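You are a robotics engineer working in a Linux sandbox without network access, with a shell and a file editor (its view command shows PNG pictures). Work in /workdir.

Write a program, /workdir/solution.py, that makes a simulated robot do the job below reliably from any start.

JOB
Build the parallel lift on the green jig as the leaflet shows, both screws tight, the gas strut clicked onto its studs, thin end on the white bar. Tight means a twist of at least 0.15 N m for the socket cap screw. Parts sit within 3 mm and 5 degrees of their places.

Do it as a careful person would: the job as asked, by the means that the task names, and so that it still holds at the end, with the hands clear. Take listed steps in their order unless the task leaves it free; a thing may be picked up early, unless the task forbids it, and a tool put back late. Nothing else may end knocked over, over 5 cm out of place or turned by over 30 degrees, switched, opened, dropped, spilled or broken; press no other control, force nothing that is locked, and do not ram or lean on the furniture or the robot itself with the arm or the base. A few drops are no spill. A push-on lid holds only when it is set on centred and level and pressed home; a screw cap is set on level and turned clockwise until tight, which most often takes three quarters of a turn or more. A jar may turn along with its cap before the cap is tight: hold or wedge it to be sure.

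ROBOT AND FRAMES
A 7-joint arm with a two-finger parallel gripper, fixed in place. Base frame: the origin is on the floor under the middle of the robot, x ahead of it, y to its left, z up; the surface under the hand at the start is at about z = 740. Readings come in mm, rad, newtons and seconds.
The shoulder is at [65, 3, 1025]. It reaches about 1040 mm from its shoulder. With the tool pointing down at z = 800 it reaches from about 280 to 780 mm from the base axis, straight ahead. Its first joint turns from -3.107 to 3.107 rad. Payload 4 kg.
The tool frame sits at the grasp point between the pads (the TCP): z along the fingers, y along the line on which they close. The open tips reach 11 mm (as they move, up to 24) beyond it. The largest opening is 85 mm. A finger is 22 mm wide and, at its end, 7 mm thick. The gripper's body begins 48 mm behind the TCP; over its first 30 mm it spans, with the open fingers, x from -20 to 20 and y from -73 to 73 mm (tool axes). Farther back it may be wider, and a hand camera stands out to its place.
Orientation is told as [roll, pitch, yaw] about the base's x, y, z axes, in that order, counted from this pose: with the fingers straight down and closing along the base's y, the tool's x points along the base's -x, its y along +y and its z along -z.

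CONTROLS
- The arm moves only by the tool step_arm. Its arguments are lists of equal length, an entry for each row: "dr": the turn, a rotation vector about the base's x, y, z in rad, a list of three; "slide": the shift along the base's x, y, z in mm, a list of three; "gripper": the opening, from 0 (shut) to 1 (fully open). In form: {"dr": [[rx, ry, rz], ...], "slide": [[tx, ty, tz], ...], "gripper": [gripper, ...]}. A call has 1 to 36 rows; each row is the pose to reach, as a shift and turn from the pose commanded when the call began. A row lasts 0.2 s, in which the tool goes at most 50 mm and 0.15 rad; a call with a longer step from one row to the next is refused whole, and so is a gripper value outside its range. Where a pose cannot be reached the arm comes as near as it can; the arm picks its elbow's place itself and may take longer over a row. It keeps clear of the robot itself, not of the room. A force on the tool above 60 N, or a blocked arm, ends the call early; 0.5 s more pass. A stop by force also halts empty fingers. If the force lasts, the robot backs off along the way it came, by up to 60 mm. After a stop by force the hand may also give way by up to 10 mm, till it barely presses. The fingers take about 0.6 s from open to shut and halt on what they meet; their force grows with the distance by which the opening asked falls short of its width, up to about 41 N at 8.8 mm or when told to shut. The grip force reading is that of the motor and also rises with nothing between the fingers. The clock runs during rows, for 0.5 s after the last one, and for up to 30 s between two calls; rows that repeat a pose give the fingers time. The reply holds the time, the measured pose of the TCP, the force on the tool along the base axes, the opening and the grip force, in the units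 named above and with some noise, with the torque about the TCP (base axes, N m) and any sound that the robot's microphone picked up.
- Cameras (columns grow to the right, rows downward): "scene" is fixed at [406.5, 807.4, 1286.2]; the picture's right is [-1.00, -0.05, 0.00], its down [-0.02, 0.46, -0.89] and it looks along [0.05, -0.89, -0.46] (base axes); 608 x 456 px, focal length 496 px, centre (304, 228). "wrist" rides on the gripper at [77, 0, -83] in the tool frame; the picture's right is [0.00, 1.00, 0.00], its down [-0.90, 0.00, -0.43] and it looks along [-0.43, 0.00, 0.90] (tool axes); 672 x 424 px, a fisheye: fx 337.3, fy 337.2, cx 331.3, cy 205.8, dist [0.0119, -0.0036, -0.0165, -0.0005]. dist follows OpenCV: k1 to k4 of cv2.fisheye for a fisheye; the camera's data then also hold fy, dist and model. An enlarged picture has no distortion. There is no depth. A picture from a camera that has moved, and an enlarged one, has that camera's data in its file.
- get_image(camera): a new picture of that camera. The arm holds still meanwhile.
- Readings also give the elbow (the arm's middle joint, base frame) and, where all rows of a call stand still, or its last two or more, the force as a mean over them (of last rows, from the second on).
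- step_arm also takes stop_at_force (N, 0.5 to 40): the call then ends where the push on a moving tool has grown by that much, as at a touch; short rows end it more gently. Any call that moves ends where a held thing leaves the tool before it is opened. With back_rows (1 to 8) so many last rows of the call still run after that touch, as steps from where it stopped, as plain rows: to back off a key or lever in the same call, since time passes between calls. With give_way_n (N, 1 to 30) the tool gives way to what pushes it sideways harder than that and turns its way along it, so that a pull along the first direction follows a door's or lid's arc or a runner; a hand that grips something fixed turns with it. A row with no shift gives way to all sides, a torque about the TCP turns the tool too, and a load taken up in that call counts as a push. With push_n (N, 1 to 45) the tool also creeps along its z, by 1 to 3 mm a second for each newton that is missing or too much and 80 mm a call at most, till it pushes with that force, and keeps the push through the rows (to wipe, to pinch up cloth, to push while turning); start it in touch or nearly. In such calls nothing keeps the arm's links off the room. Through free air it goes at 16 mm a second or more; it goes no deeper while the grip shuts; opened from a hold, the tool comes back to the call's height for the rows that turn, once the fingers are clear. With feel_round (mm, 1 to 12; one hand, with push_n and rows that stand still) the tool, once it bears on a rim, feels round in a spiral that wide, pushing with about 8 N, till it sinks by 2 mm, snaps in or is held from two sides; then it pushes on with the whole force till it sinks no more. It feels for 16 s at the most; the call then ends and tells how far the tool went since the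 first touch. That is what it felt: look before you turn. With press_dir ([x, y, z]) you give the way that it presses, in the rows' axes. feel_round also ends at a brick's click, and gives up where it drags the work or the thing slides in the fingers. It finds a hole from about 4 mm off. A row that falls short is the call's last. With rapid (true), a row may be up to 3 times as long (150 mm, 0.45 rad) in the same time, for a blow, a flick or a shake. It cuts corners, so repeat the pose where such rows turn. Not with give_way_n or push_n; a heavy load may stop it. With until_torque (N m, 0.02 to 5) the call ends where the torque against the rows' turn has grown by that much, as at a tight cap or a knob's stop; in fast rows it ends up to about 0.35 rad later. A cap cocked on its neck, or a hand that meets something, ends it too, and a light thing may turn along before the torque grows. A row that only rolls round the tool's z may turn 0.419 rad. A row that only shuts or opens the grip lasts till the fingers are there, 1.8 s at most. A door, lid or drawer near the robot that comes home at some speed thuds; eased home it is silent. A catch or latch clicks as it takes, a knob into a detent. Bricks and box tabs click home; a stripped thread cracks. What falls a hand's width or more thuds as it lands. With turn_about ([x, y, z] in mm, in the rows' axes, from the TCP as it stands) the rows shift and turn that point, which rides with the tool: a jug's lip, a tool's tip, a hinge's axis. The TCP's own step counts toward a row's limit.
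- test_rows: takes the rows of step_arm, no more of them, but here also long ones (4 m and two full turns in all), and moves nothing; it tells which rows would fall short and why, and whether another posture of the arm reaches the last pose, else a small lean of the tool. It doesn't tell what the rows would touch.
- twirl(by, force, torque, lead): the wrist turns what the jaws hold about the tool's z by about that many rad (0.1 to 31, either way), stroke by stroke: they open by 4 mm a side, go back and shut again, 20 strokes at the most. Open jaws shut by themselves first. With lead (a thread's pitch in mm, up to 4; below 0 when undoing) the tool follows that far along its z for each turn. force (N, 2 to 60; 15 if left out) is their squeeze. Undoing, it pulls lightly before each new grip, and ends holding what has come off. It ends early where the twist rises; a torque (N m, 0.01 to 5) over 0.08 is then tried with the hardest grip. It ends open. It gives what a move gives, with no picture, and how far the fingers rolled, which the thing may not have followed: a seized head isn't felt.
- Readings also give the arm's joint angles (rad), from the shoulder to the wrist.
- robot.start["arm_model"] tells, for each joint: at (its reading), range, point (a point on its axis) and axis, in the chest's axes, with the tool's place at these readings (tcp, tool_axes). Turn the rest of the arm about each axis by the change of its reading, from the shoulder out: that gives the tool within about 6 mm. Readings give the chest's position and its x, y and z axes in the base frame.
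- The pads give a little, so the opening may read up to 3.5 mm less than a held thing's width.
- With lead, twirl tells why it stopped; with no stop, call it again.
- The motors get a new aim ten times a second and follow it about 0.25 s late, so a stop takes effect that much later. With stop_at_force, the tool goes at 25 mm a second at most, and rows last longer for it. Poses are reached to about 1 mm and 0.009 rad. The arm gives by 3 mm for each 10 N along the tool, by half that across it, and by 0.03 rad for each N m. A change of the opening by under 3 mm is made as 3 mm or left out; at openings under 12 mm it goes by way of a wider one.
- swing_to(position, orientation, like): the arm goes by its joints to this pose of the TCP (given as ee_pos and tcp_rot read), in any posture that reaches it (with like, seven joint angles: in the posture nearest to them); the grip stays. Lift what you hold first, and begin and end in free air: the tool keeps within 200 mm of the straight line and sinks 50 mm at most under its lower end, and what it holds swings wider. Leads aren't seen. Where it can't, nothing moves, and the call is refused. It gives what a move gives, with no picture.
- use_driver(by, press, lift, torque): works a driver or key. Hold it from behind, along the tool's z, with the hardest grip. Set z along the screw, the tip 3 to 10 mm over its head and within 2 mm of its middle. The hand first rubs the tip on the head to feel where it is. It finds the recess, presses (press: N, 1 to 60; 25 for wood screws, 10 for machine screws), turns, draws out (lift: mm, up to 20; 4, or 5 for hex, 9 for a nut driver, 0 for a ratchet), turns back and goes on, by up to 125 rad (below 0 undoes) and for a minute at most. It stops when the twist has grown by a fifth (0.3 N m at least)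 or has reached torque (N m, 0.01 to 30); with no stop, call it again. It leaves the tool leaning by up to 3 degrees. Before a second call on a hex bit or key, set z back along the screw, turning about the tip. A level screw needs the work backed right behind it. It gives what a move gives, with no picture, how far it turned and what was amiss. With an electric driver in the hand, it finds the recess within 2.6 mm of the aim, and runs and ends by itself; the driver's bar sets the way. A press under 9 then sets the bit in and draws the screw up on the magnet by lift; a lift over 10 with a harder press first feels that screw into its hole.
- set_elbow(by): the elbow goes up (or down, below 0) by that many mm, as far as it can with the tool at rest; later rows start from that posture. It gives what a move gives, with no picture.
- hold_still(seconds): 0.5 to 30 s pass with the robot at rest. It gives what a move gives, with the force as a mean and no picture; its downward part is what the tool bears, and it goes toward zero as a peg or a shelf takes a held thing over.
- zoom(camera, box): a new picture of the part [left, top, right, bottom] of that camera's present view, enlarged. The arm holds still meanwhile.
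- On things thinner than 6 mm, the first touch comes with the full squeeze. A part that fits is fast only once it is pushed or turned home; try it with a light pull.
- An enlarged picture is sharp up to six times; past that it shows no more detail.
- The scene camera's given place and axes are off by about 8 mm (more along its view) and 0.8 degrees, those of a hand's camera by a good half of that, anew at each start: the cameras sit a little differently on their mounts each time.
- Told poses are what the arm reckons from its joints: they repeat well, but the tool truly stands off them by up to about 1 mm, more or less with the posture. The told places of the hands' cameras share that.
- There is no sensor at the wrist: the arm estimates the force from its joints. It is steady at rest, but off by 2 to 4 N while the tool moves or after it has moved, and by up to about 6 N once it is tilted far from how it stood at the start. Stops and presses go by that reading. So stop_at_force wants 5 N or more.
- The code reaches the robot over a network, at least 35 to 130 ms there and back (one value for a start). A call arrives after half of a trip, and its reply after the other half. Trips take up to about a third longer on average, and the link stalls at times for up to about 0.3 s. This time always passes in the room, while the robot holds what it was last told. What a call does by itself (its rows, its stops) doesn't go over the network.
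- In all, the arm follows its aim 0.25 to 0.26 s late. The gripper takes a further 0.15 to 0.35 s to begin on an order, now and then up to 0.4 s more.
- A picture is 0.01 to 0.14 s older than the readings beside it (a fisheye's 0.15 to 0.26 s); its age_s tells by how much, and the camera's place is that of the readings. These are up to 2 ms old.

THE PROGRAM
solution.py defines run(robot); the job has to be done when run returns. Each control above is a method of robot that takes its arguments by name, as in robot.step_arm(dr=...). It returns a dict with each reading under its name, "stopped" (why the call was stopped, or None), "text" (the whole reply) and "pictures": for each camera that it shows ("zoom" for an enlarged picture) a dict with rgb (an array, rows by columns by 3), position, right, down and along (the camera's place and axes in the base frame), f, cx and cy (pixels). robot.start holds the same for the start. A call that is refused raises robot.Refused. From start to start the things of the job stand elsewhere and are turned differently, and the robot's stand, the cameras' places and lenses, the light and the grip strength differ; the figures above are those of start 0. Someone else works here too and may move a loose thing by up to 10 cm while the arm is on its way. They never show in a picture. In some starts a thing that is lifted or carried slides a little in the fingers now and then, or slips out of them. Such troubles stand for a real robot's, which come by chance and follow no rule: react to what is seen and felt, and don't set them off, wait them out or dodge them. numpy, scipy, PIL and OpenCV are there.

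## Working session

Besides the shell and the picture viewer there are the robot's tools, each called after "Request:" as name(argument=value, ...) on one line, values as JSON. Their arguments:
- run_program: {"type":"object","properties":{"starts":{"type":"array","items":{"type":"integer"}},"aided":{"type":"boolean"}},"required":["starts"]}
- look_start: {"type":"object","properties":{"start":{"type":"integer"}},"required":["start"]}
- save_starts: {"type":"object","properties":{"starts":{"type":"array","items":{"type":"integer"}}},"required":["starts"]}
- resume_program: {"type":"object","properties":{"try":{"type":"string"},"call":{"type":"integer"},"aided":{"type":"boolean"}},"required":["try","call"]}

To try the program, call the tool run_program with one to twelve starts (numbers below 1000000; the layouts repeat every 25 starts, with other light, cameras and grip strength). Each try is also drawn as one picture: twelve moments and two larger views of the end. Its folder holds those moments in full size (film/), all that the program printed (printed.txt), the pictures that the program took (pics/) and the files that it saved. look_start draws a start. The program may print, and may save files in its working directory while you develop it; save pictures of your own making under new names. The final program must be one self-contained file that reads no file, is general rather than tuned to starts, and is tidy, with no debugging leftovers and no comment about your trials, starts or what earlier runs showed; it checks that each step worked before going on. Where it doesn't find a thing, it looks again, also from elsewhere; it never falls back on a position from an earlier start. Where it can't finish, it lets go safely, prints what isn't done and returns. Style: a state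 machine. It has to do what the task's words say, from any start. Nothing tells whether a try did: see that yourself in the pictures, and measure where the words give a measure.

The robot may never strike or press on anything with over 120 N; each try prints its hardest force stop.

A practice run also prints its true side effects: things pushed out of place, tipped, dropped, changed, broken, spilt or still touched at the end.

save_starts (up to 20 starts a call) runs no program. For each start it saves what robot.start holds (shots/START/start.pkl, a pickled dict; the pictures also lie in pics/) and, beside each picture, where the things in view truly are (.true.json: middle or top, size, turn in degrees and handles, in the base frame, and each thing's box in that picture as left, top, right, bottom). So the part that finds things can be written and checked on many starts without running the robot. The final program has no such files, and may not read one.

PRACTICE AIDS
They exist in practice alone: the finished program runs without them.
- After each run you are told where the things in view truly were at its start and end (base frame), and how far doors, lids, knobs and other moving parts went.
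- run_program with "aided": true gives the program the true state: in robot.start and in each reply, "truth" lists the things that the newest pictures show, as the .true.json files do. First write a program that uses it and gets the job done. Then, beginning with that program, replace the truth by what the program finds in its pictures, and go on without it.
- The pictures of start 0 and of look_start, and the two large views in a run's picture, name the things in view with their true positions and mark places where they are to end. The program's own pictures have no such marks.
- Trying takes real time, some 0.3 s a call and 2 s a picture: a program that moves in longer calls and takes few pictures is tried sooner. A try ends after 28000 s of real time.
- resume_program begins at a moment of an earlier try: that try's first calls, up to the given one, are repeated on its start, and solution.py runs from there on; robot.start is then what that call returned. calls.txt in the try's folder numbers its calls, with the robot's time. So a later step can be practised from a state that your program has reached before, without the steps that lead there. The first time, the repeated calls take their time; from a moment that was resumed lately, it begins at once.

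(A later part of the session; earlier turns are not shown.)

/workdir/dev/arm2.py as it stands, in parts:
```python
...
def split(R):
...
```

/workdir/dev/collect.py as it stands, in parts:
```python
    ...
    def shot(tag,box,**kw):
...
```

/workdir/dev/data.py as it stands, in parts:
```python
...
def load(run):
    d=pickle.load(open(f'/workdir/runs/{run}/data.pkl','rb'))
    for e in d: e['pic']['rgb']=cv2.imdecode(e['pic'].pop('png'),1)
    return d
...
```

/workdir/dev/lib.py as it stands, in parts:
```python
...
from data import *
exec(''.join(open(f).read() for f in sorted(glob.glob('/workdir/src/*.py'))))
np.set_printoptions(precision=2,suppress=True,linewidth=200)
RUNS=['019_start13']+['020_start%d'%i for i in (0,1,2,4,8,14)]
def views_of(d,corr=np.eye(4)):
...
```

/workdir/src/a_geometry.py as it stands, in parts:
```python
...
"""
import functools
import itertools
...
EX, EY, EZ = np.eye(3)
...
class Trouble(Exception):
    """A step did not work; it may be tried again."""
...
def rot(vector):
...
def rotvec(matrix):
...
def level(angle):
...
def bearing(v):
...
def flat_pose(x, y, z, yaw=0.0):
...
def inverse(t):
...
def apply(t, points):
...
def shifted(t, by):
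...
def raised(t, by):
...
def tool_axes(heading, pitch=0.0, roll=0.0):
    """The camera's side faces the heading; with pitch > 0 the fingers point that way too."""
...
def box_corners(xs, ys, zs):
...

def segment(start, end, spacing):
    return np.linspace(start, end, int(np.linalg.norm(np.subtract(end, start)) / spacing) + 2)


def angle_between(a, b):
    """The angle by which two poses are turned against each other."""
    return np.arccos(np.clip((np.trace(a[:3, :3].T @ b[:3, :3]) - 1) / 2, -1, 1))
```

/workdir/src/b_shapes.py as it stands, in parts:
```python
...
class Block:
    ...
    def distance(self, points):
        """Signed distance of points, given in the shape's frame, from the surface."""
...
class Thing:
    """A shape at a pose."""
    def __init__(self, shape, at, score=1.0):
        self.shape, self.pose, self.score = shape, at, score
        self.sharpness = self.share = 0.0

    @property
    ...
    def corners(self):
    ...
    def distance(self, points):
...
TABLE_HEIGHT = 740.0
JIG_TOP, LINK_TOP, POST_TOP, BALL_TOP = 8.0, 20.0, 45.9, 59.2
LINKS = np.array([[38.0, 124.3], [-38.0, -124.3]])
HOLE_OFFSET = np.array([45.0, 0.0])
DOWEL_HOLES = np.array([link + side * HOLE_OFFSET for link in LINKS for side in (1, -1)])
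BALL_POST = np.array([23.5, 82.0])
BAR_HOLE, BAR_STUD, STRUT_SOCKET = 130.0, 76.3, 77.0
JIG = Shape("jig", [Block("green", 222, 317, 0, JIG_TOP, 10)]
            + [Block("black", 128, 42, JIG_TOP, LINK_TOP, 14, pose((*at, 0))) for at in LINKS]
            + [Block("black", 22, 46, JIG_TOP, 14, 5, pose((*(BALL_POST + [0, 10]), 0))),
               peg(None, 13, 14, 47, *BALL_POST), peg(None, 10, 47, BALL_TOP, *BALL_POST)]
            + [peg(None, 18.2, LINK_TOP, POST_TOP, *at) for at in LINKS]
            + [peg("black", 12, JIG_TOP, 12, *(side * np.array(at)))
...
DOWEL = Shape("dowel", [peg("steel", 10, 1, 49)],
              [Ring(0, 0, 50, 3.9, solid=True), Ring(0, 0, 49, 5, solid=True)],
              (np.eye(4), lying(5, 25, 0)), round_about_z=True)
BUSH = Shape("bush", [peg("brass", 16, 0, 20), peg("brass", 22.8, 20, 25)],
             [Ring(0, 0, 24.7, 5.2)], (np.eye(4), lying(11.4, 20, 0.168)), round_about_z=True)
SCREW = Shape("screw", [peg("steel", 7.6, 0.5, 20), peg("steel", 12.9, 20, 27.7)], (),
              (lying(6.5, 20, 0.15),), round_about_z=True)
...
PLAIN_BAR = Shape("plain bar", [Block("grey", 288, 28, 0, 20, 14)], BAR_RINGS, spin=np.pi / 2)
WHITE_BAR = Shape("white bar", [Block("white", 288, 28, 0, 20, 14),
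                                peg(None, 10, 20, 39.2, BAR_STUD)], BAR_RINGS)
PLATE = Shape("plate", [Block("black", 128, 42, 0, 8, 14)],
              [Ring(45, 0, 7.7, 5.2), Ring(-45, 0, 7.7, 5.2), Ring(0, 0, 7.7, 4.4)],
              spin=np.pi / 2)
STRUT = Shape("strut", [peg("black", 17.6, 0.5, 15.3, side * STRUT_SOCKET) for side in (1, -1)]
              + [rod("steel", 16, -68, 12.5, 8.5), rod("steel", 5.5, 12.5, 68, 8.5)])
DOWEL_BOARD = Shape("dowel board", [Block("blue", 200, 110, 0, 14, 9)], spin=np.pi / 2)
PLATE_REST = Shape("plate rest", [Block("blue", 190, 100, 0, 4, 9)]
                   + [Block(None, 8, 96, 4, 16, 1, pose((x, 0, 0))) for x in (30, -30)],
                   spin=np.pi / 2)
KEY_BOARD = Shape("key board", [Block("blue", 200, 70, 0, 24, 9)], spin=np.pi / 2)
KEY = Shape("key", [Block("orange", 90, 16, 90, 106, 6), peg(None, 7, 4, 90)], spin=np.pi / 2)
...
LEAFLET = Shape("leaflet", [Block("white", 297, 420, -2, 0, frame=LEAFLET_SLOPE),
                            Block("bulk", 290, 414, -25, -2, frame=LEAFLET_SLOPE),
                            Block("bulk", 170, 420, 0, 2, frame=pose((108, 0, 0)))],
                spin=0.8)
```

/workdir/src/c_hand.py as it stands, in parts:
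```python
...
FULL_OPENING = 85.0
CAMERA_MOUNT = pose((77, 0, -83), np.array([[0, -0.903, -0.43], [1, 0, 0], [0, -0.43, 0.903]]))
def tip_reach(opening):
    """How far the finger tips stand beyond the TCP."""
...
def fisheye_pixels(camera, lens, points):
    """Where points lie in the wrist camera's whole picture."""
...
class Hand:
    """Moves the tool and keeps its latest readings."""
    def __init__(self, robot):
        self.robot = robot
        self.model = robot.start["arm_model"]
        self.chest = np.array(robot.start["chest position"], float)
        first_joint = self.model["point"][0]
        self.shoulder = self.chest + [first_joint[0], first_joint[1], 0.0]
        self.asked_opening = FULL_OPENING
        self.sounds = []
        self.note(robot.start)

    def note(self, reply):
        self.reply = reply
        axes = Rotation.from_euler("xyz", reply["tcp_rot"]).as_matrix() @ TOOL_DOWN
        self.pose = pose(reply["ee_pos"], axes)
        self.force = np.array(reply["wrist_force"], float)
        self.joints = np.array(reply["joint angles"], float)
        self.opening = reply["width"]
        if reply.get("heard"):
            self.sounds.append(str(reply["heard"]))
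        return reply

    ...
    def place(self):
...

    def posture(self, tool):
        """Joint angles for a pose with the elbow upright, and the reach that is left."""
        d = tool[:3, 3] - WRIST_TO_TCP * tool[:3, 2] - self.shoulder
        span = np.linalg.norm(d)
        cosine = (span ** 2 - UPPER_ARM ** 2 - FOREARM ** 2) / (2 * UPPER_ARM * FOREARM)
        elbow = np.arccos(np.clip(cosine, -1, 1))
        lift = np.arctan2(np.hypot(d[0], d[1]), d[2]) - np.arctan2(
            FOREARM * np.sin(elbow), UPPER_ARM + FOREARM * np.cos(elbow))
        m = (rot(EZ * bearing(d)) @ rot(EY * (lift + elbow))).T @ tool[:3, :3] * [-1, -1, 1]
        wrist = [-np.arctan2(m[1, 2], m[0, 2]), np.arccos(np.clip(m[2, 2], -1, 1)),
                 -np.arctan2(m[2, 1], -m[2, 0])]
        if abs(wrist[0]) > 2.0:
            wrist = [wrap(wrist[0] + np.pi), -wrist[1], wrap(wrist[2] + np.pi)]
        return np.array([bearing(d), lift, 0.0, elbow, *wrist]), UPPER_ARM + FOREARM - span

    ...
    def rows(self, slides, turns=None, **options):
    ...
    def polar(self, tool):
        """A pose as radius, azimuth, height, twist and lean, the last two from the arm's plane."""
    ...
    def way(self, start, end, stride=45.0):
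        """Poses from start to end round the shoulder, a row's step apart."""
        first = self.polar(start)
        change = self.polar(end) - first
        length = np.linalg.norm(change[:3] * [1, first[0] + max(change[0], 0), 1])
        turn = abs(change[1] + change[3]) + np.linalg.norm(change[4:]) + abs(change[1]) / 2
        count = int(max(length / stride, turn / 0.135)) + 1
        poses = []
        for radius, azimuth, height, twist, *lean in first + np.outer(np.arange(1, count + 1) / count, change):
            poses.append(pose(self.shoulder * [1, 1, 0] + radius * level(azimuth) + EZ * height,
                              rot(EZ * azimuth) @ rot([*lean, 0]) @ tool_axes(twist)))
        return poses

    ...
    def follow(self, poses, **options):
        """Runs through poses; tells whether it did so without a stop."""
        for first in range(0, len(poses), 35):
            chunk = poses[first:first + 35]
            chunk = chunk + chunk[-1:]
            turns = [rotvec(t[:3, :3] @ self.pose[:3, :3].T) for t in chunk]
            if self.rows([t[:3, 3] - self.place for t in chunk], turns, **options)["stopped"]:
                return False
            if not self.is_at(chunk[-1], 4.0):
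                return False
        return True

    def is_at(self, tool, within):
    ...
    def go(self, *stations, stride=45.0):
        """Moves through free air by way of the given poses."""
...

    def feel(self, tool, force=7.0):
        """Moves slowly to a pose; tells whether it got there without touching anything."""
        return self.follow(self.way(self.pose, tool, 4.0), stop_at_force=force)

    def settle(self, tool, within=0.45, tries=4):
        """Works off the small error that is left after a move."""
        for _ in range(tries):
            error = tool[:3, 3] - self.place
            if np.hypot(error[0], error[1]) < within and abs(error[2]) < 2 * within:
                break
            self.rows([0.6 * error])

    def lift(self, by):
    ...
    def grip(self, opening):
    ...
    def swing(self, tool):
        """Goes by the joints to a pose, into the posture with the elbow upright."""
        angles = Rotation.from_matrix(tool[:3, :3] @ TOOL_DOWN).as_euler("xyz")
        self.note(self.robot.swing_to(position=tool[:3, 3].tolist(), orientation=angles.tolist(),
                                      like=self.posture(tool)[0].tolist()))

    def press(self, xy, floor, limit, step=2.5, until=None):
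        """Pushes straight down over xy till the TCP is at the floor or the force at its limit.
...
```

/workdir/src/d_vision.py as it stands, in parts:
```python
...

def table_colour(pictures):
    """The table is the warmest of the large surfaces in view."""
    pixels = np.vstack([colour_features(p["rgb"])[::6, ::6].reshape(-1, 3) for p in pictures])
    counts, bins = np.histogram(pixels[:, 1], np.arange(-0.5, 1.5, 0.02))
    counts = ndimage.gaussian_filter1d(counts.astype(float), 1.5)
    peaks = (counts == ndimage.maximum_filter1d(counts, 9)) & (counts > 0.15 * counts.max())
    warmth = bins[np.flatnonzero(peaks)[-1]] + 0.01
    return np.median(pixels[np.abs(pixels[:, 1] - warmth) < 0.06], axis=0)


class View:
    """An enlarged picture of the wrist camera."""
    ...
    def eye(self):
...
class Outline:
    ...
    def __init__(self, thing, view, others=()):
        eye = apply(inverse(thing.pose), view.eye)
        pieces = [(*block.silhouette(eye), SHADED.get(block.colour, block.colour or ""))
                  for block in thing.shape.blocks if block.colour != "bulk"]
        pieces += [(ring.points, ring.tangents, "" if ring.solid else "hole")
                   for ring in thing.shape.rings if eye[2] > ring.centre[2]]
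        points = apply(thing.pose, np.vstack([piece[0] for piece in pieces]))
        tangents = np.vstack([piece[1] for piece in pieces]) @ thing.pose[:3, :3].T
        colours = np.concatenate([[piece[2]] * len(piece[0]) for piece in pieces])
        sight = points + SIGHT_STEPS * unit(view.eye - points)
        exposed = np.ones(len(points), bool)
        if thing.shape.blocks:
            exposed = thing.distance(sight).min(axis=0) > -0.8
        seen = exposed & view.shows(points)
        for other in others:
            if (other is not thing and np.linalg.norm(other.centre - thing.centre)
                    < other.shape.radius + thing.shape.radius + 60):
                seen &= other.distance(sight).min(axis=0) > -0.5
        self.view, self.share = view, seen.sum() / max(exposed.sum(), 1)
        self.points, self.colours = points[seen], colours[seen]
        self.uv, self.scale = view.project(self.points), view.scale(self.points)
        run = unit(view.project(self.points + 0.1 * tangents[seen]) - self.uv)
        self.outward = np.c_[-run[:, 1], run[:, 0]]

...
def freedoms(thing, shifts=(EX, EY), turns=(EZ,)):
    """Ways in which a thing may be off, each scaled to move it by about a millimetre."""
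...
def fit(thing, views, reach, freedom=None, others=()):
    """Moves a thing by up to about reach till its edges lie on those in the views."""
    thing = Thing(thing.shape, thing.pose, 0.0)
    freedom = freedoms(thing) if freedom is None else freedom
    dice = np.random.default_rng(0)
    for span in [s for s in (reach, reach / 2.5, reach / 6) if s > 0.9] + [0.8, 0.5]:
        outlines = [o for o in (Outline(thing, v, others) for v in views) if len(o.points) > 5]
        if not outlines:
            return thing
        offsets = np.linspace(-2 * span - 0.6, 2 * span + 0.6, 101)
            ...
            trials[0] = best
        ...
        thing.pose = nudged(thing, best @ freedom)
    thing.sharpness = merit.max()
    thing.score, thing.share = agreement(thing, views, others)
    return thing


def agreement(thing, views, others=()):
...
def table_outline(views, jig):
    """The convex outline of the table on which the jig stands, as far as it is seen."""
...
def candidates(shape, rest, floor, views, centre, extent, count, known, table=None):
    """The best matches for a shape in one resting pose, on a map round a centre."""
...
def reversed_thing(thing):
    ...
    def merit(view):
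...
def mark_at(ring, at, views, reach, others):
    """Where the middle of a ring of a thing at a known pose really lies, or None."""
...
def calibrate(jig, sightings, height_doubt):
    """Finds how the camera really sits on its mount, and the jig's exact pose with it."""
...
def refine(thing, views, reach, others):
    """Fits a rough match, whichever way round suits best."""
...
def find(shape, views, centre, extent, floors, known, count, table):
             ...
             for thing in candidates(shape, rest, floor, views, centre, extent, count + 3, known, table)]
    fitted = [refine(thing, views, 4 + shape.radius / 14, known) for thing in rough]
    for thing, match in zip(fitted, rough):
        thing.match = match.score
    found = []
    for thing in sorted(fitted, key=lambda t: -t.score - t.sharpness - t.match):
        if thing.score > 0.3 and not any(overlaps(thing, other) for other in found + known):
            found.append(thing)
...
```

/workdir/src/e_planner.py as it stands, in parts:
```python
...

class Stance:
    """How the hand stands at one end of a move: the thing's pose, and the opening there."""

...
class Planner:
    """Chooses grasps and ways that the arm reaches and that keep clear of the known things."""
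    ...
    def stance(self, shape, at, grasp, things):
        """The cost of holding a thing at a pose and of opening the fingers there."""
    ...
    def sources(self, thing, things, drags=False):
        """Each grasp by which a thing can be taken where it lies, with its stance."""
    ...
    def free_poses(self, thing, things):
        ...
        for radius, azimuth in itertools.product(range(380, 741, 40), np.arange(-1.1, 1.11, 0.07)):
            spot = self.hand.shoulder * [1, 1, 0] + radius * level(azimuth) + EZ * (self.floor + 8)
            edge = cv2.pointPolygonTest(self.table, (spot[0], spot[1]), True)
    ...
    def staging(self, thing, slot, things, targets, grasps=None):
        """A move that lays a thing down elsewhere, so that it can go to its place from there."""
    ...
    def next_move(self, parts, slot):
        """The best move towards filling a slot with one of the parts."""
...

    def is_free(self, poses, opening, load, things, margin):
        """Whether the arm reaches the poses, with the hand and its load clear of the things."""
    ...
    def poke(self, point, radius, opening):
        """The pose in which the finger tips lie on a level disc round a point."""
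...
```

View /workdir/start0/pics/000_scene.png

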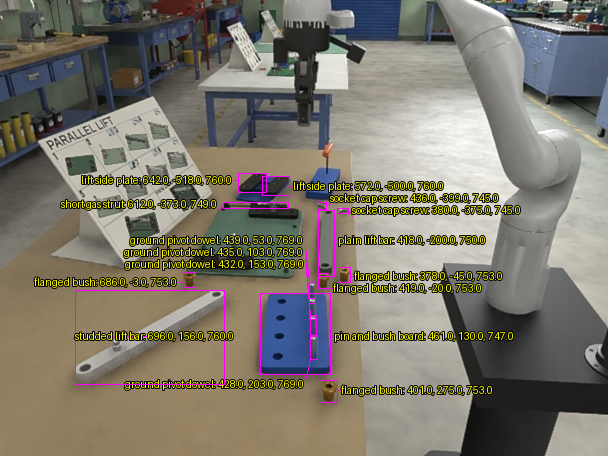

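```bash
cd /workdir; cat > src/f_eye.py <<'EOF'


# ---------------------------------------------------------------------------------------
# The camera on the hand
# ---------------------------------------------------------------------------------------

SURVEY_BOX = (166, 5, 496, 335)


class Eye:
    """Takes enlarged pictures with the wrist camera."""

    def __init__(self, robot, hand):
        self.robot, self.hand = robot, hand
        self.lens = robot.start["pictures"]["wrist"]
        self.correction = np.eye(4)
        self.table_colour = None

    def overlook(self, radius, azimuth, height, pitch):
        """The tool's pose that puts the camera at a place round the shoulder."""
        axes = tool_axes(azimuth, pitch)
        return pose(self.hand.round_shoulder(radius, azimuth, height) - axes @ CAMERA_MOUNT[:3, 3],
                    axes)

    def shoot(self, box):
        reply = self.robot.zoom(camera="wrist", box=[int(edge) for edge in box])
        return reply["pictures"]["zoom"], self.hand.pose, self.hand.opening

    def develop(self, shot):
        return View(*shot, self.table_colour, self.correction)

    def view(self, points, margin):
        """A view of the points and of a margin round them, from where the hand is."""
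        camera = self.hand.pose @ CAMERA_MOUNT @ self.correction
        pixels = fisheye_pixels(camera, self.lens, points)
        border = margin * self.lens["f"] / np.linalg.norm(points.mean(axis=0) - camera[:3, 3])
        size = np.array(self.lens["rgb"].shape[1::-1])
        half = np.clip(np.ptp(pixels, axis=0).max() / 2 + border, 50, size[1] / 2 - 1)
        middle = np.clip((pixels.min(axis=0) + pixels.max(axis=0)) / 2, half, size - half)
        return self.develop(self.shoot([*(middle - half), *(middle + half)]))
EOF
cat > src/g_job.py <<'EOF'


# ---------------------------------------------------------------------------------------
# The job
# ---------------------------------------------------------------------------------------

# What is on the table: the shape, how many, and how high above the table it usually rests.
STOCK = ((WHITE_BAR, 1, 0), (LEAFLET, 1, 0), (KEY, 1, 0), (PLATE, 2, 16), (DOWEL_BOARD, 1, 0),
         (PLATE_REST, 1, 0), (KEY_BOARD, 1, 0), (PLAIN_BAR, 1, 0), (STRUT, 1, 0), (BUSH, 4, 0),
         (DOWEL, 4, 4), (SCREW, 2, 0))
WORK_AREA = (660, 0), np.array([450, 750])
MOST_TROUBLES = 12
SCREW_TORQUE, SCREW_LEAD = 0.25, 1.25


class Slot:
    """A part's place in the assembly.

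    The part meets its counterpart at entry above that place, must sink by catch before it may
    be let go, and is let go at one of the release heights or where it bears with the push.
    The host is the thing by which the place is sighted, with a ring on it if there is one.
    """

    def __init__(self, name, shape, at, entry, catch, push, release_heights, host=None, ring=None):
        self.name, self.shape, self.thing = name, shape, Thing(shape, at)
        self.entry, self.catch, self.push = entry, catch, push
        self.release_heights, self.host, self.ring = release_heights, host, ring
        self.filled = self.done = False
        self.troubles = 0

    @property
    def pose(self):
        return self.thing.pose


def slots_on(jig):
    """The places of all parts, in the leaflet's order."""
    def at(xy, z, yaw=0.0):
        return jig.pose @ flat_pose(*xy, z, yaw)

    across = bearing(LINKS[1] - LINKS[0])
    stud = HOLE_OFFSET + BAR_STUD * level(across)[:2]
    dowels = [Slot("dowel %d" % (k + 1), DOWEL, at(hole, 8.5), 11.5, 3.5, 20, (0, 4),
                   jig, JIG.rings[k]) for k, hole in enumerate(DOWEL_HOLES)]
    bars = [Slot(shape.name, shape, at(side * HOLE_OFFSET, LINK_TOP, across), 38.5, 30, 9, (0,))
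            for shape, side in ((PLAIN_BAR, -1), (WHITE_BAR, 1))]
    bushes = [Slot("bush %d" % (k + 1), BUSH, at(hole, POST_TOP - 25), 37.6, 10, 16,
                   (2.5, 10, 17), dowels[k].thing) for k, hole in enumerate(DOWEL_HOLES)]
    plates = [Slot("plate %d" % (k + 1), PLATE, at(link, POST_TOP), 12.6, 6, 12, (0, 3),
                   jig, JIG.rings[4 + k]) for k, link in enumerate(LINKS)]
    screws = [Slot("screw %d" % (k + 1), SCREW, at(link, POST_TOP - 12), 20, 5, 7, (10, 12),
                   plates[k].thing, PLATE.rings[2]) for k, link in enumerate(LINKS)]
    strut = Slot("strut", STRUT, at((BALL_POST + stud) / 2, 51.5, bearing(stud - BALL_POST)),
                 8, 4, 14, (0,))
    return dowels + bars + bushes + plates + screws + [strut]


def features_of(thing):
    """Groups of points to look at, one close view for each."""
    if thing.shape.radius < 75:
        return [thing.corners]
    along = thing.shape.corners[:, 0]
    return [thing.corners[side * along > along.max() - 30] for side in (1, -1)]


class Job:
    """The state machine: each state does one step, checks it and returns the next state."""

    def __init__(self, robot):
        self.robot = robot
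        self.hand = Hand(robot)
        self.eye = Eye(robot, self.hand)
        self.planner = Planner(self.hand)
        self.jig = self.slot = self.move = self.load = None
        self.slots, self.shots, self.views, self.mirages = [], [], [], []
        self.surveys = self.troubles = 0

    def run(self):
        state = self.wake
        while state:
            try:
                state = state()
            except (Trouble, self.robot.Refused) as trouble:
                print("%s: %s" % (state.__name__, trouble))
                self.troubles += 1
                state = self.recover if self.troubles < MOST_TROUBLES else self.give_up

    # ----- helpers -----

    @property
    def built(self):
        return [self.jig] + [slot.thing for slot in self.slots if slot.filled]

    def loose(self, shape):
        return [t for t in self.planner.things if t.shape is shape and t not in self.built]

    def way_to(self, end):
        opening = self.hand.opening if self.load else max(self.hand.opening, self.hand.asked_opening)
        return self.planner.stations(end, opening, self.load)

    def travel(self, end):
        stations = self.way_to(end)
        if not stations:
            raise Trouble("there is no free way")
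        self.hand.go(*stations)
        if self.load and not self.holds():
            raise Trouble("the %s has left the fingers" % self.load.shape.name)

    def holds(self):
        return -4.0 < self.hand.opening - self.move.grasp.width < 2.5

    def look(self, points, axes, distance, margin):
        """Goes to where the camera sees the points well, and takes a view."""
        vantages = self.planner.vantages(points, axes, distance, self.hand.opening, self.load,
                                         self.eye.lens)
        for tool in itertools.islice(vantages, 12):
            if self.way_to(tool):
                self.travel(tool)
                return self.eye.view(points, margin)
        raise Trouble("there is no place to look from")

    def take_stock(self, stock):
        """Finds the loose things in the latest survey."""
        views = [self.eye.develop(shot) for shot in self.shots]
        planner = self.planner
        planner.things, planner.table = self.built, table_outline(views, self.jig)
        for shape, count, height in stock:
            count -= sum(slot.filled and slot.shape is shape for slot in self.slots)
            if count:
                found = find(shape, views, *WORK_AREA, [planner.floor + height], planner.things,
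                             count, planner.table)
                planner.things += [thing for thing in found if not any(
                    m.shape is shape and np.linalg.norm(m.centre - thing.centre) < 6
                    for m in self.mirages)][:count]

    def push_down(self, point, radius, opening, above, firm, most):
        """Presses with the finger tips on a spot that should come to lie at a point.

        Returns by how much it stays higher.
        """
        hand = self.hand
        tool = self.planner.poke(point, radius, opening)
        hand.asked_opening = opening
        self.travel(raised(tool, above + 3))
        hand.settle(raised(tool, above + 3), 0.7)
        hand.press(tool[:2, 3], tool[2, 3] - 5, most,
                   until=lambda force: force > firm and hand.place[2] < tool[2, 3] + 0.8)
        hand.lift(12)
        return hand.pressed_to - tool[2, 3]

    def let_go(self):
        self.hand.grip(self.move.target.opening)
        self.load = None

    # ----- states: getting to know the table -----

    def wake(self):
        """Brings the arm into the posture with its elbow upright, high over the table."""
        for radius, height, azimuth in itertools.product(
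                (500, 430), (1220, 1160), (0, self.hand.azimuth(self.hand.place))):
            try:
                self.hand.swing(self.eye.overlook(radius, azimuth, height, 0.44))
                return self.survey
            except self.robot.Refused:
                continue
        self.hand.go(self.eye.overlook(500, 0, 1220, 0.44))
        return self.survey

    def survey(self):
        """Takes pictures of the whole table, each time from other places."""
        self.hand.asked_opening = FULL_OPENING
        azimuths = np.linspace(-0.95, 0.95, 5) + (0, 0.16, -0.16)[self.surveys % 3]
        self.surveys += 1
        self.shots = []
        for tool in ([self.eye.overlook(380, a, 1100, 0.44) for a in azimuths]
                     + [self.eye.overlook(640, a, 1180, 0.64) for a in azimuths[::-1]]):
            if self.way_to(tool):
                self.travel(tool)
                self.shots.append(self.eye.shoot(SURVEY_BOX))
        if self.slots:
            return self.find_parts
        self.eye.table_colour = table_colour([shot[0] for shot in self.shots])
        return self.find_jig

    def find_jig(self):
        views = [self.eye.develop(shot) for shot in self.shots]
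        rough = candidates(JIG, np.eye(4), TABLE_HEIGHT, views, *WORK_AREA, 1, [])
        if not rough:
            raise Trouble("the jig is not to be seen")
        self.jig = rough[0]
        self.take_stock(STOCK[:3])
        centre = self.jig.centre
        view = self.look(centre[None], tool_axes(self.hand.azimuth(centre), 0.44), 400, 250)
        best = max((fit(jig, [view], 25, freedoms(jig, (EX, EY, EZ)))
                    for jig in (self.jig, reversed_thing(self.jig))), key=lambda t: t.sharpness)
        if best.score < 0.4:
            raise Trouble("the jig is not where it seemed to be")
        self.jig.pose = raised(best.pose, TABLE_HEIGHT - best.pose[2, 3])
        self.views = [view]
        return self.measure_jig

    def measure_jig(self):
        """Sights the jig's holes from several sides and touches its plate."""
        for link, heading, pitch, roll in ((0, 0, 0, 0), (0, 0, 0.7, 0), (0, 1.5, 0, -0.2),
                                           (1, 0, 0, 0), (1, -1.5, 0, 0.2), (1, 1.9, 0, 0)):
            point = apply(self.jig.pose, [*LINKS[link], LINK_TOP])
            axes = tool_axes(self.hand.azimuth(point) + heading, pitch, roll)
            with contextlib.suppress(Trouble):
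                self.views.append(self.look(point + box_corners((-30, 30), (-30, 30), [0]), axes, 215, 55))
        sightings = [s for view in self.views for s in sight_jig(self.jig, view)]
        if len(sightings) < 12:
            raise Trouble("too few of the jig's holes are to be seen")
        self.jig.pose = calibrate(self.jig, sightings, 3.0)[1]
        self.jig.pose[2, 3] += self.push_down(apply(self.jig.pose, EZ * JIG_TOP), 11, 0, 6, 7, 7)
        self.eye.correction, self.jig.pose, misfit = calibrate(self.jig, sightings, 0.3)
        if misfit > 0.5 or abs(self.jig.pose[2, 3] - TABLE_HEIGHT) > 6:
            raise Trouble("the sightings of the jig do not agree")
        self.planner.floor = self.jig.pose[2, 3]
        self.slots = slots_on(self.jig)
        return self.find_parts

    def find_parts(self):
        self.take_stock(STOCK)
        return self.choose

    # ----- states: bringing a part to its place -----

    def choose(self):
        """Takes up the first step of the leaflet that is not done."""
        self.slot = slot = next((slot for slot in self.slots if not slot.done), None)
        if not slot:
            return self.withdraw
        if slot.filled:
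            return {DOWEL: self.press_home, BUSH: self.press_home, PLATE: self.press_home,
                    SCREW: self.tighten, STRUT: self.click_on}.get(slot.shape, self.centre_bar)
        self.move = self.plan()
        return self.inspect

    def plan(self, only=None):
        """The next move; parts that the coming one would hem in are moved away first."""
        planner, slot = self.planner, self.slot
        later = {s.shape: s for s in self.slots if not s.filled and s.shape is not slot.shape}
        for shape, its_slot in later.items():
            for part in [part for part in self.loose(shape) if only in (None, part)]:
                move = planner.rescue(part, slot.thing, its_slot, self.slots)
                if move:
                    return move
        parts = [part for part in self.loose(slot.shape) if only in (None, part)]
        if only and not parts:
            return None
        move = planner.next_move(parts, slot)
        if not move and not only:
            raise Trouble("no %s is to be %s" % (slot.shape.name, "reached" if parts else "seen"))
        return move

    def inspect(self):
        """Looks closely at the chosen part and its neighbours."""
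        part, others = self.move.thing, self.planner.others(self.move.thing)
        axes = (self.move.source.at @ self.move.grasp.tool)[:3, :3]
        self.hand.asked_opening = self.move.source.opening
        self.views = [self.look(points, axes, 200, 25) for points in features_of(part)]
        found = relocate(part, self.views, others)
        if not found.confirmed:
            self.mirages.append(part)
            raise Trouble("the %s is not where it was seen" % part.shape.name)
        part.pose = found.pose
        for other in others:
            if other not in self.built and other.distance(part.shell).min() < 30:
                found = fit(other, self.views, 3, None, self.planner.others(other))
                if found.confirmed and found.share > 0.2:
                    other.pose = found.pose
        self.move = self.plan(part)
        return self.take if self.move else self.choose

    def take(self):
        hand, move, part = self.hand, self.move, self.move.thing
        likeness = inverse(part.pose) @ move.source.at
        tool = move.source.at @ move.grasp.tool
        hand.asked_opening = move.source.opening
        tips = apply(tool, EZ * tip_reach(move.source.opening))
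        near = part.corners[np.linalg.norm(part.corners - tips, axis=1) < 60]
        self.travel(raised(tool, near[:, 2].max() + 22 - tips[2]))
        glance = self.eye.view(near, 12)
        others = self.planner.others(part)
        found = fit(part, self.views + [glance], 3, freedoms(part, (EX, EY, EZ)), others)
        if not fit(found, [glance], 0.5, None, others).confirmed:
            raise Trouble("the %s has been moved" % part.shape.name)
        part.pose = found.pose
        tool = part.pose @ likeness @ move.grasp.tool
        hand.go(raised(tool, near[:, 2].max() + 8 - tips[2]))
        if not hand.feel(tool):
            raise Trouble("the fingers met something on their way to the %s" % part.shape.name)
        hand.settle(tool, 0.7)
        before = hand.pose
        hand.grip(0)
        if not self.holds():
            hand.grip(move.source.opening)
            raise Trouble("the fingers did not get the %s" % part.shape.name)
        self.load = Thing(part.shape, as_gripped(move.grasp, inverse(before) @ part.pose @ likeness))
        self.planner.things.remove(part)
        if move.grasp.drags:
            return self.drag
        hand.lift(16)
        return self.aim if move.final else self.lay_down

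    def drag(self):
        self.hand.go(self.move.target.at @ self.move.grasp.tool, stride=10)
        return self.leave_on_table

    def lay_down(self):
        tool = self.move.target.at @ inverse(self.load.pose)
        self.travel(raised(tool, 12))
        if not self.hand.feel(raised(tool, 3)):
            raise Trouble("something lies where the %s was to go" % self.load.shape.name)
        self.hand.press(tool[:2, 3], tool[2, 3] - 0.6, 6, step=1.5)
        return self.leave_on_table

    def leave_on_table(self):
        self.planner.things.append(Thing(self.load.shape, self.move.target.at))
        self.let_go()
        self.hand.lift(25)
        return self.choose

    def aim(self):
        """Sights the place with the part in the hand, and how the part sits in the fingers."""
        slot, target = self.slot, self.move.target
        tool = target.at @ inverse(self.load.pose)
        if slot.host:
            rings = [slot.ring] if slot.ring else slot.host.shape.rings
            points = apply(slot.host.pose, rings[0].points)
            view = self.look(points, tool[:3, :3], 190, 30)
            others = self.planner.things + [Thing(self.load.shape, self.hand.pose @ self.load.pose)]
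            host = fit(slot.host, [view], 4, freedoms(slot.host, turns=()),
                       [other for other in others if other is not slot.host])
            mark = (mark_at(slot.ring, host.pose, [view], 1.2, []) if slot.ring
                    else host.centre if host.confirmed else None)
            if mark is not None:
                offset = (mark - slot.pose[:3, 3]) * [1, 1, 0]
                slot.thing.pose, target.at = shifted(slot.pose, offset), shifted(target.at, offset)
        else:
            self.travel(raised(tool, slot.entry + 15))
        held = Thing(self.load.shape, self.hand.pose @ self.load.pose)
        near = held.corners[np.linalg.norm(held.corners - self.hand.place, axis=1) < 90]
        self.load.pose = inverse(self.hand.pose) @ seen_in_hand(
            held, self.hand.pose, self.eye.view(near, 12)).pose
        return self.insert

    def insert(self):
        hand, slot = self.hand, self.slot
        release = self.move.target.at @ inverse(self.load.pose)
        seat = release[2, 3] - (self.move.target.at[2, 3] - slot.pose[2, 3])
        above = raised(release, seat + slot.entry + 4 - release[2, 3])
        self.travel(above)
        hand.settle(above)
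        hand.press(release[:2, 3], release[2, 3], slot.push)
        if hand.pressed_to > seat + slot.entry - slot.catch:
            hand.feel_round(slot.push)
            if hand.pressed_to > seat + slot.entry - 1.5:
                raise Trouble("the %s does not go in" % slot.name)
            hand.press(hand.place[:2], release[2, 3], slot.push)
        self.let_go()
        slot.filled, slot.proud = True, hand.pressed_to - seat
        self.planner.things.append(slot.thing)
        hand.lift(20)
        return self.choose

    # ----- states: making it fast -----

    def press_home(self):
        slot = self.slot
        top, radius, opening, firm, most = {DOWEL: (50, 3.9, 0, 36, 50), BUSH: (25, 9, 13, 36, 50),
                                            PLATE: (8, 11, 0, 10, 25)}[slot.shape]
        proud = self.push_down(apply(slot.pose, EZ * top), radius, opening,
                               max(slot.proud + 4, 15 if slot.shape is BUSH else 0), firm, most)
        if abs(proud) > 2:
            raise Trouble("the %s is %.1f mm off its height" % (slot.name, proud))
        slot.done = True
        return self.choose

    def centre_bar(self):
        """Checks that the bar's holes are centred on the dowels, as the bushes need it."""
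        self.slot.done = True
        return self.choose

    def tighten(self):
        hand, slot = self.hand, self.slot
        tool = self.planner.poke(apply(slot.pose, EZ * (20.5 + 8)), 0, 26)
        hand.asked_opening = 26
        self.travel(raised(tool, 14))
        hand.settle(raised(tool, 14))
        if not hand.feel(tool):
            raise Trouble("the fingers met something on their way to the %s" % slot.name)
        hand.settle(tool)
        for _ in range(6):
            reply = hand.note(self.robot.twirl(by=25, force=15, torque=SCREW_TORQUE, lead=SCREW_LEAD))
            if reply["stopped"]:
                break
        hand.asked_opening = hand.opening
        hand.lift(15)
        proud = self.push_down(apply(slot.pose, EZ * 28), 5, 0, 9, 8, 8)
        if "torque asked" not in str(reply["stopped"]) or abs(proud) > 2:
            raise Trouble("the %s is not tight" % slot.name)
        slot.done = True
        return self.choose

    def click_on(self):
        slot = self.slot
        for side in (-1, 1):
            self.push_down(apply(slot.pose, [side * STRUT_SOCKET, 0, 15.3]), 7, 0, 6, 40, 45)
        slot.done = True
        return self.choose

    # ----- states: ending, and getting out of trouble -----

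    def recover(self):
        return self.give_up

    def withdraw(self):
        self.travel(self.eye.overlook(450, self.hand.azimuth(self.jig.centre), 1150, 0.44))
        print("The lift is built.")

    def give_up(self):
        print("Not done: " + ", ".join(slot.name for slot in self.slots if not slot.done))


def run(robot):
    Job(robot).run()
EOF
python3 - <<'EOF'
import re
def sub(f,a,b,n=1):
    s=open(f).read(); assert s.count(a)>=1,(f,a); open(f,'w').write(s.replace(a,b) if n==0 else s.replace(a,b,n))
sub('src/a_geometry.py','import functools','import contextlib\nimport functools')
sub('src/a_geometry.py','float)\n\n\n\n\ndef segment','float)\n\n\ndef segment')
sub('src/b_shapes.py','''        self.sharpness = self.share = 0.0
''','''        self.sharpness = self.weakest = self.share = 0.0

    @property
    def confirmed(self):
        """Whether the fit that gave this pose was good in all its pieces."""
        return self.score > 0.38 and self.sharpness > 0.15

    @property
    def rest_height(self):
        return self.pose[2, 3] - self.shape.rests[0 if self.upright else -1][2, 3]
''')
sub('src/c_hand.py','''    def posture(self, tool):''','''    def round_shoulder(self, radius, azimuth, height):
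        return self.shoulder * [1, 1, 0] + radius * level(azimuth) + EZ * height

    def posture(self, tool):''')
sub('src/c_hand.py','pose(self.shoulder * [1, 1, 0] + radius * level(azimuth) + EZ * height,','pose(self.round_shoulder(radius, azimuth, height),')
sub('src/c_hand.py','is_at(chunk[-1], 4.0)','is_at(chunk[-1], 6.0)')
sub('src/c_hand.py','force=7.0','force=8.0')
sub('src/c_hand.py','''            if np.hypot(error[0], error[1]) < within and abs(error[2]) < 2 * within:
                break
            self.rows([0.6 * error])''','''            turn = rotvec(tool[:3, :3] @ self.pose[:3, :3].T)
            if max(np.hypot(*error[:2]), abs(error[2]) / 2, 70 * np.linalg.norm(turn)) < within:
                break
            self.rows([0.6 * error], [0.6 * turn])''')
open('src/c_hand.py','w').write(open('/workdir/src/c_hand.py').read()) if False else None
s=open('src/c_hand.py').read().rstrip('\n')+'''

    def feel_round(self, push):
        """Seeks the hole under the held part, and pushes it in."""
        self.rows(np.zeros((2, 3)), push_n=push, feel_round=4, press_dir=[0, 0, -1])
        self.pressed_to = self.place[2]
        self.rows([EZ * push / 2])
'''
open('src/c_hand.py','w').write(s)
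sub('src/c_hand.py','        self.sounds = []\n','        self.sounds = []\n        self.pressed_to = None\n')
sub('src/d_vision.py','''        sight = points + SIGHT''','''        piece_of = np.repeat(np.arange(len(pieces)), [len(piece[0]) for piece in pieces])
        sight = points + SIGHT''')
sub('src/d_vision.py','self.points, self.colours = points[seen], colours[seen]','self.points, self.colours, self.piece_of = points[seen], colours[seen], piece_of[seen]')
sub('src/d_vision.py','''    thing.sharpness = merit.max()
''','''    thing.sharpness = merit.max()
    piece_of = np.concatenate([o.piece_of for o in outlines])
    thing.weakest = min((value[piece_of == k, merit.argmax()].mean()
                         for k in np.flatnonzero(np.bincount(piece_of) > 20)), default=0.0)
''')
sub('src/d_vision.py','''    fitted = [refine(thing, views, 4 + shape.radius / 14, known) for thing in rough]
    for thing, match in zip(fitted, rough):
        thing.match = match.score
    found = []
    for thing in sorted(fitted, key=lambda t: -t.score - t.sharpness - t.match):''','''    fitted = [(refine(thing, views, 4 + shape.radius / 14, known), thing.score) for thing in rough]
    found = []
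    for thing, _ in sorted(fitted, key=lambda pair: -pair[0].score - pair[0].sharpness - pair[1]):''')
s=open('src/d_vision.py').read().rstrip('\n')+'''


def relocate(thing, views, others):
    """Fits a thing that lies about where it is thought to, in close views."""
    trials = [fit(thing, views, 7, None, others)]
    if thing.shape.round_about_z:
        trials += [near for near in find(thing.shape, views, thing.centre, 45, [thing.rest_height],
                                         others, 0, None)
                   if np.linalg.norm(near.centre - thing.centre) < 25]
    return max(trials, key=lambda t: t.score + t.sharpness)


def seen_in_hand(thing, tool, view):
    """A held thing as a view shows it: it can slide along the pads and turn between them."""
    x, y, z = tool[:3, :3].T
    slid = fit(thing, [view], 5, freedoms(thing, (x, z), (y,)))
    still = fit(thing, [view], 0.5, freedoms(thing, (x,), ()))
    return thing
'''
open('src/d_vision.py','w').write(s)
sub('src/e_planner.py','self.hand.shoulder * [1, 1, 0] + radius * level(azimuth) + EZ * (self.floor + 8)','self.hand.round_shoulder(radius, azimuth, self.floor + 8)')
sub('src/e_planner.py','''class Stance:''','''def as_gripped(grasp, lay):
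    """A thing's pose in the tool's frame once the jaws have centred it and squared it up."""
    pads, error = EZ * (tip_reach(grasp.width) - 5), lay @ grasp.tool
    return (pose(apply(error, pads) * [1, 0, 1], rot(EY * rotvec(error[:3, :3])[1]))
            @ pose(-pads) @ inverse(grasp.tool))


class Stance:''')
sub('src/e_planner.py','''    def is_free(self''','''    def rescue(self, part, coming, slot, slots):
        """A move that takes a part away, if a coming thing would leave no good grasp of it."""
        if coming.distance(part.shell).min() > 90:
            return None
        now = self.others(part)
        if any(grasp.cost + stance.cost < 5 for grasp, stance in self.sources(part, now + [coming])):
            return None
        grasps = sorted(self.sources(part, now), key=lambda p: p[0].cost + p[1].cost)[:12]
        later = [s.thing for s in slots[:slots.index(slot)] if not s.filled]
        return self.staging(part, None, now + later, {}, grasps) if grasps else None

    def is_free(self''')
EOF
cat > dev/hook.py <<'EOF'


# ======================= development only =======================
import pickle, time, base64
np.set_printoptions(precision=2, suppress=True, linewidth=200)
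LOGF = []
def log(*a):
    LOGF.append(' '.join(str(x) for x in a))
class Proxy:
    def __init__(s, r):
        s.r, s.n, s.start, s.Refused, s.truth, s.pics = r, 0, r.start, r.Refused, {}, []
    def __getattr__(s, name):
        def call(**kw):
            s.n += 1
            o = getattr(s.r, name)(**kw)
            if name == 'zoom':
                s.truth = o.get('truth') or []
                log('   #%d zoom pic%d' % (s.n, len(s.pics)))
            else:
                extra = {k: v for k, v in kw.items() if k not in ('dr', 'slide', 'gripper', 'like', 'position', 'orientation')}
                log('   #%d %s n%d %s pos %s F %s w %.1f j2 %.2f %s %s' % (s.n, name, len(kw.get('slide', [])), extra or '', np.array(o['ee_pos']), np.array(o['wrist_force']), o['width'], o['joint angles'][2], o['stopped'] or '', o.get('heard') or ''))
                if 'feel_round' in kw or name == 'twirl' or o['stopped']: log('      TEXT', o['text'].replace('\n', ' | '))
            return o
        return call
SHAPES = {s.name: s for s in (JIG, DOWEL, BUSH, SCREW, PLAIN_BAR, WHITE_BAR, PLATE, STRUT, DOWEL_BOARD, PLATE_REST, KEY_BOARD, KEY, LEAFLET)}
def snapshot(j):
    return dict(jig=j.jig.pose, corr=j.eye.correction, colour=j.eye.table_colour, table=j.planner.table, floor=j.planner.floor,
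                loose=[(t.shape.name, t.pose) for t in j.planner.things if t not in j.built], surveys=j.surveys,
                slots=[{k: v for k, v in vars(s).items() if isinstance(v, (bool, int, float, np.floating)) and k not in ('entry', 'catch', 'push')} | dict(at=s.pose) for s in j.slots], asked=j.hand.asked_opening,
                start={k: j.robot.start[k] for k in ('arm_model', 'chest position')}, lens={k: j.eye.lens[k] for k in ('f', 'cx', 'cy')})
def restore(j, s):
    j.jig = Thing(JIG, s['jig']); j.eye.correction, j.eye.table_colour = s['corr'], s['colour']
    j.planner.table, j.planner.floor, j.surveys = s['table'], s['floor'], s['surveys']
    j.slots = slots_on(j.jig); j.hand.asked_opening = s['asked']
    for slot, d in zip(j.slots, s['slots']):
        d = dict(d); slot.thing.pose = d.pop('at'); vars(slot).update(d)
    j.planner.things = j.built + [Thing(SHAPES[n], p) for n, p in s['loose']]
def short(t):
    return '%s %s yaw %.1f sc %.2f sh %.2f wk %.2f share %.2f' % (t.shape.name, t.centre, np.degrees(bearing(t.pose[:3, 0] if t.upright else t.pose[:3, 2])), t.score, t.sharpness, t.weakest, t.share)
_fit, QUIET = fit, [0]
def fit(thing, views, reach, freedom=None, others=()):
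    r = _fit(thing, views, reach, freedom, others)
    if not QUIET[0]:
        log('      fit r%.1f f%s' % (reach, '-' if freedom is None else len(freedom)), short(r), 'moved', r.centre - thing.centre, 'turn %.1f' % np.degrees(angle_between(r.pose, thing.pose)), 'pics', [v.number for v in views])
        FITS.append((thing.shape.name, thing.pose, r.pose, [v.number for v in views], [(o.shape.name, o.pose) for o in others]))
    return r
FITS = []
def hush(f):
    def g(*a, **k):
        QUIET[0] += 1
        try: return f(*a, **k)
        finally: QUIET[0] -= 1
    return g
find, sight_jig = hush(find), hush(sight_jig)
_shoot, _develop = Eye.shoot, Eye.develop
def shoot(s, box):
    o = _shoot(s, box); o[0]['number'] = len(s.robot.pics)
    s.robot.pics.append(dict(pic={k: v for k, v in o[0].items() if k != 'rgb'} | dict(png=cv2.imencode('.png', o[0]['rgb'])[1]), pose=o[1], opening=o[2], truth=s.robot.truth, call=s.robot.n))
    return o
def develop(s, shot):
    v = _develop(s, shot); v.number = shot[0]['number']; return v
Eye.shoot, Eye.develop = shoot, develop
SNAPS = {}
def traced(name):
    f = getattr(Job, name)
    @functools.wraps(f)
    def g(j):
        t0 = time.process_time()
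        log('==', name, j.slot.name if j.slot else '', 'after call', j.robot.n)
        if name == 'choose': SNAPS[j.robot.n] = snapshot(j)
        if STOP and name == 'choose' and any(s.name == STOP and s.done for s in j.slots): return None
        if STOP == name: return None
        try: return f(j)
        except Exception as e:
            log('!!', name, repr(e)); raise
        finally:
            if name in ('choose', 'inspect') and j.move:
                m = j.move; T = m.source.at @ m.grasp.tool; U = m.target.at @ m.grasp.tool
                log('   move', m.thing.shape.name, m.thing.centre, 'final' if m.final else 'stage', 'cost %.1f+%.1f+%.1f' % (m.grasp.cost, m.source.cost, m.target.cost), 'open', m.source.opening, m.target.opening, 'from', j.hand.polar(T), 'to', j.hand.polar(U))
            if name == 'measure_jig': log('   cal', j.eye.correction[:3, 3], rotvec(j.eye.correction[:3, :3]) * 1000, short(j.jig))
            if name == 'find_parts':
                for t in j.planner.things: log('      ', short(t))
            if time.process_time() - t0 > 4: log('   cpu %.0f s' % (time.process_time() - t0))
    setattr(Job, name, g)
_push = Job.push_down
def push_down(j, *a, **k):
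    r = _push(j, *a, **k); log('   PUSHED proud %.2f' % r); return r
Job.push_down = push_down
for _n in STATES: traced(_n)
def run(robot):
    p = Proxy(robot)
    if RESUME:
        s = pickle.loads(base64.b64decode(RESUME)); p.n = s['call']
        p.start = {**s['start'], **robot.start, 'pictures': {'wrist': dict(s['lens'], rgb=np.zeros((424, 672, 3)))}}
        p.start.update(s['start'])
        if 'ee_pos' not in p.start: p.start.update({k: v for k, v in p.hold_still(seconds=0.5).items() if k != 'pictures'})
    j = Job(p)
    if RESUME:
        restore(j, s); j.wake = j.choose
    try: j.run()
    except Exception:
        import traceback; log(traceback.format_exc()); print(traceback.format_exc()[-700:])
    finally:
        open('log.txt', 'w').write('\n'.join(LOGF) + '\n')
        pickle.dump(dict(pics=p.pics, fits=FITS, snaps=SNAPS, corr=j.eye.correction, colour=j.eye.table_colour), open('data.pkl', 'wb'))
EOF
cat > build.py <<'EOF'
"""build.py final | dev [stop=NAME] [resume=RUN:CALL] [extra=FILE]"""
import sys,glob,re,pickle,base64
src=''.join(open(f).read() for f in sorted(glob.glob('/workdir/src/*.py')))
if sys.argv[1]=='dev':
    o=dict(a.split('=') for a in sys.argv[2:]); res=None
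    if 'resume' in o:
        r,c=o['resume'].split(':'); s=pickle.load(open(glob.glob(f'/workdir/runs/{r}*/data.pkl')[0],'rb'))['snaps'][int(c)]; s['call']=int(c)
        res=base64.b64encode(pickle.dumps(s)).decode()
    states=re.findall(r'\n    def (\w+)\(self\):',src[src.index('# ----- states'):])
    src+='\nSTOP, RESUME, STATES = %r, %r, %r\n'%(o.get('stop'),res,states)+open('/workdir/dev/hook.py').read()
    if 'extra' in o: src+=open(o['extra']).read()
open('/workdir/solution.py','w').write(src)
compile(src,'solution.py','exec')
EOF
cat > dev/t8.py <<'EOF'
from lib import *
class R:
    Refused=KeyError
    def __init__(s,n): s.start=pickle.load(open(f'/workdir/shots/{n}/start.pkl','rb'))
SH={s.name: s for s in (JIG, DOWEL, BUSH, SCREW, PLAIN_BAR, WHITE_BAR, PLATE, STRUT, DOWEL_BOARD, PLATE_REST, KEY_BOARD, KEY, LEAFLET)}
C=pickle.load(open('cal.pkl','rb'))
for r in [RUNS[int(a)] for a in sys.argv[1]]:
    j=Job(R(r.split('start')[1])); W=[Thing(SH[n],p) for n,p in pickle.load(open(f'world_{r}.pkl','rb'))]
    j.jig=W[0]; j.jig.pose[2,3]=740; j.planner.things=W; j.slots=slots_on(j.jig)
    d=load(r); views_of(d,C[r][0]); j.planner.table=table_outline([e['view'] for e in d if e['tag']=='survey'],j.jig)
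    print(r); n=0
    for slot in j.slots:
        j.slot=slot
        for _ in range(5):
            t0=time.time()
            try: m=j.plan()
            except Trouble as e: print('  ',slot.name,e); break
            T=m.source.at@m.grasp.tool; U=m.target.at@m.grasp.tool
            lean=lambda T:np.arccos(-T[2,2])
            if m.cost>2.5 or not m.final or time.time()-t0>3: print('   %s: %s %s cost %.1f+%.1f+%.1f open %.0f %.0f r %.0f lean %.2f -> r %.0f lean %.2f  %.1fs'%(slot.name,m.thing.shape.name,'final' if m.final else 'drag' if m.grasp.drags else 'stage',m.grasp.cost,m.source.cost,m.target.cost,m.source.opening,m.target.opening,j.hand.polar(T)[0],lean(T),j.hand.polar(U)[0],lean(U),time.time()-t0))
            j.planner.things.remove(m.thing)
            if m.final: break
            j.planner.things.append(Thing(m.thing.shape,m.target.at))
        slot.filled=True; j.planner.things.append(slot.thing)
EOF
cd dev; (timeout 550 python3 t8.py 0123 > /tmp/o1 2>&1 &) ; timeout 550 python3 t8.py 456 > /tmp/o2 2>&1; sleep 20; cat /tmp/o1 /tmp/o2
```

```text
020_start4
   bush 4: bush final cost 0.4+0.4+2.0 open 37 37 r 489 lean 0.30 -> r 521 lean 1.10  0.8s
   plate 2: screw stage cost 0.9+2.8+0.3 open 18 27 r 551 lean 0.50 -> r 455 lean 0.50  0.5s
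   screw 1: screw final cost 0.6+0.1+1.7 open 27 27 r 448 lean 0.25 -> r 624 lean 1.17  4.9s
020_start8
   screw 1: screw final cost 0.3+0.3+1.3 open 27 27 r 496 lean 0.25 -> r 659 lean 1.17  4.2s
   screw 2: screw stage cost 0.6+0.8+1.9 open 22 27 r 713 lean 0.25 -> r 612 lean 0.25  3.3s
   strut: strut final cost 1.6+0.7+0.4 open 31 31 r 951 lean 1.00 -> r 659 lean 1.00  0.7s
020_start14
   bush 2: bush final cost 0.0+0.0+0.5 open 37 37 r 467 lean 0.00 -> r 632 lean 0.00  3.1s
   screw 1: screw final cost 0.6+0.1+1.6 open 27 27 r 467 lean 0.25 -> r 672 lean 1.17  4.3s
   screw 2: screw stage cost 0.4+0.0+2.6 open 27 27 r 546 lean 0.15 -> r 505 lean 0.15  3.2s
   strut: strut final cost 1.2+1.6+0.4 open 31 31 r 842 lean 1.00 -> r 658 lean 1.00  0.6s
```

```bash
sleep 30; cat /tmp/o1; pgrep -f t8.py
```

```text
019_start13
   plate 1: plate final cost 1.0+0.1+0.1 open 56 56 r 415 lean 0.45 -> r 539 lean 0.45  3.8s
   screw 1: screw final cost 0.6+0.1+2.3 open 27 27 r 563 lean 0.25 -> r 525 lean 1.17  6.2s
   screw 2: screw final cost 1.6+0.4+2.6 open 22 27 r 290 lean 0.76 -> r 395 lean 0.67  2.7s
020_start0
   plate 1: plate final cost 0.6+0.7+0.0 open 56 56 r 721 lean 0.30 -> r 587 lean 0.30  4.3s
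   screw 1: screw final cost 0.3+0.4+1.3 open 27 27 r 497 lean 0.25 -> r 569 lean 1.17  5.5s
   screw 2: screw final cost 0.6+0.0+2.1 open 27 27 r 564 lean 0.25 -> r 591 lean 1.17  2.7s
   strut: strut final cost 0.7+2.6+0.2 open 26 31 r 653 lean 0.22 -> r 581 lean 0.22  1.0s
020_start1
   plate 1: plate final cost 0.7+0.4+0.2 open 56 56 r 697 lean 0.45 -> r 681 lean 0.45  3.3s
   plate 2 no plate is to be reached
   screw 1: screw stage cost 0.4+2.0+2.4 open 18 27 r 552 lean 0.15 -> r 537 lean 0.15  5.0s
   screw 1: screw final cost 0.3+0.4+1.3 open 27 27 r 540 lean 0.25 -> r 660 lean 1.17  4.2s
   screw 2 no screw is to be reached
   strut: strut final cost 2.3+0.6+1.0 open 31 31 r 920 lean 1.02 -> r 656 lean 1.02  0.7s
020_start2
   screw 1: screw final cost 0.6+0.4+1.6 open 27 27 r 598 lean 0.50 -> r 559 lean 0.92  5.4s
   screw 2 no screw is to be reached
```

```bash
cd /workdir; python3 build.py dev "stop=dowel 2"
```

```text
(no output)
```

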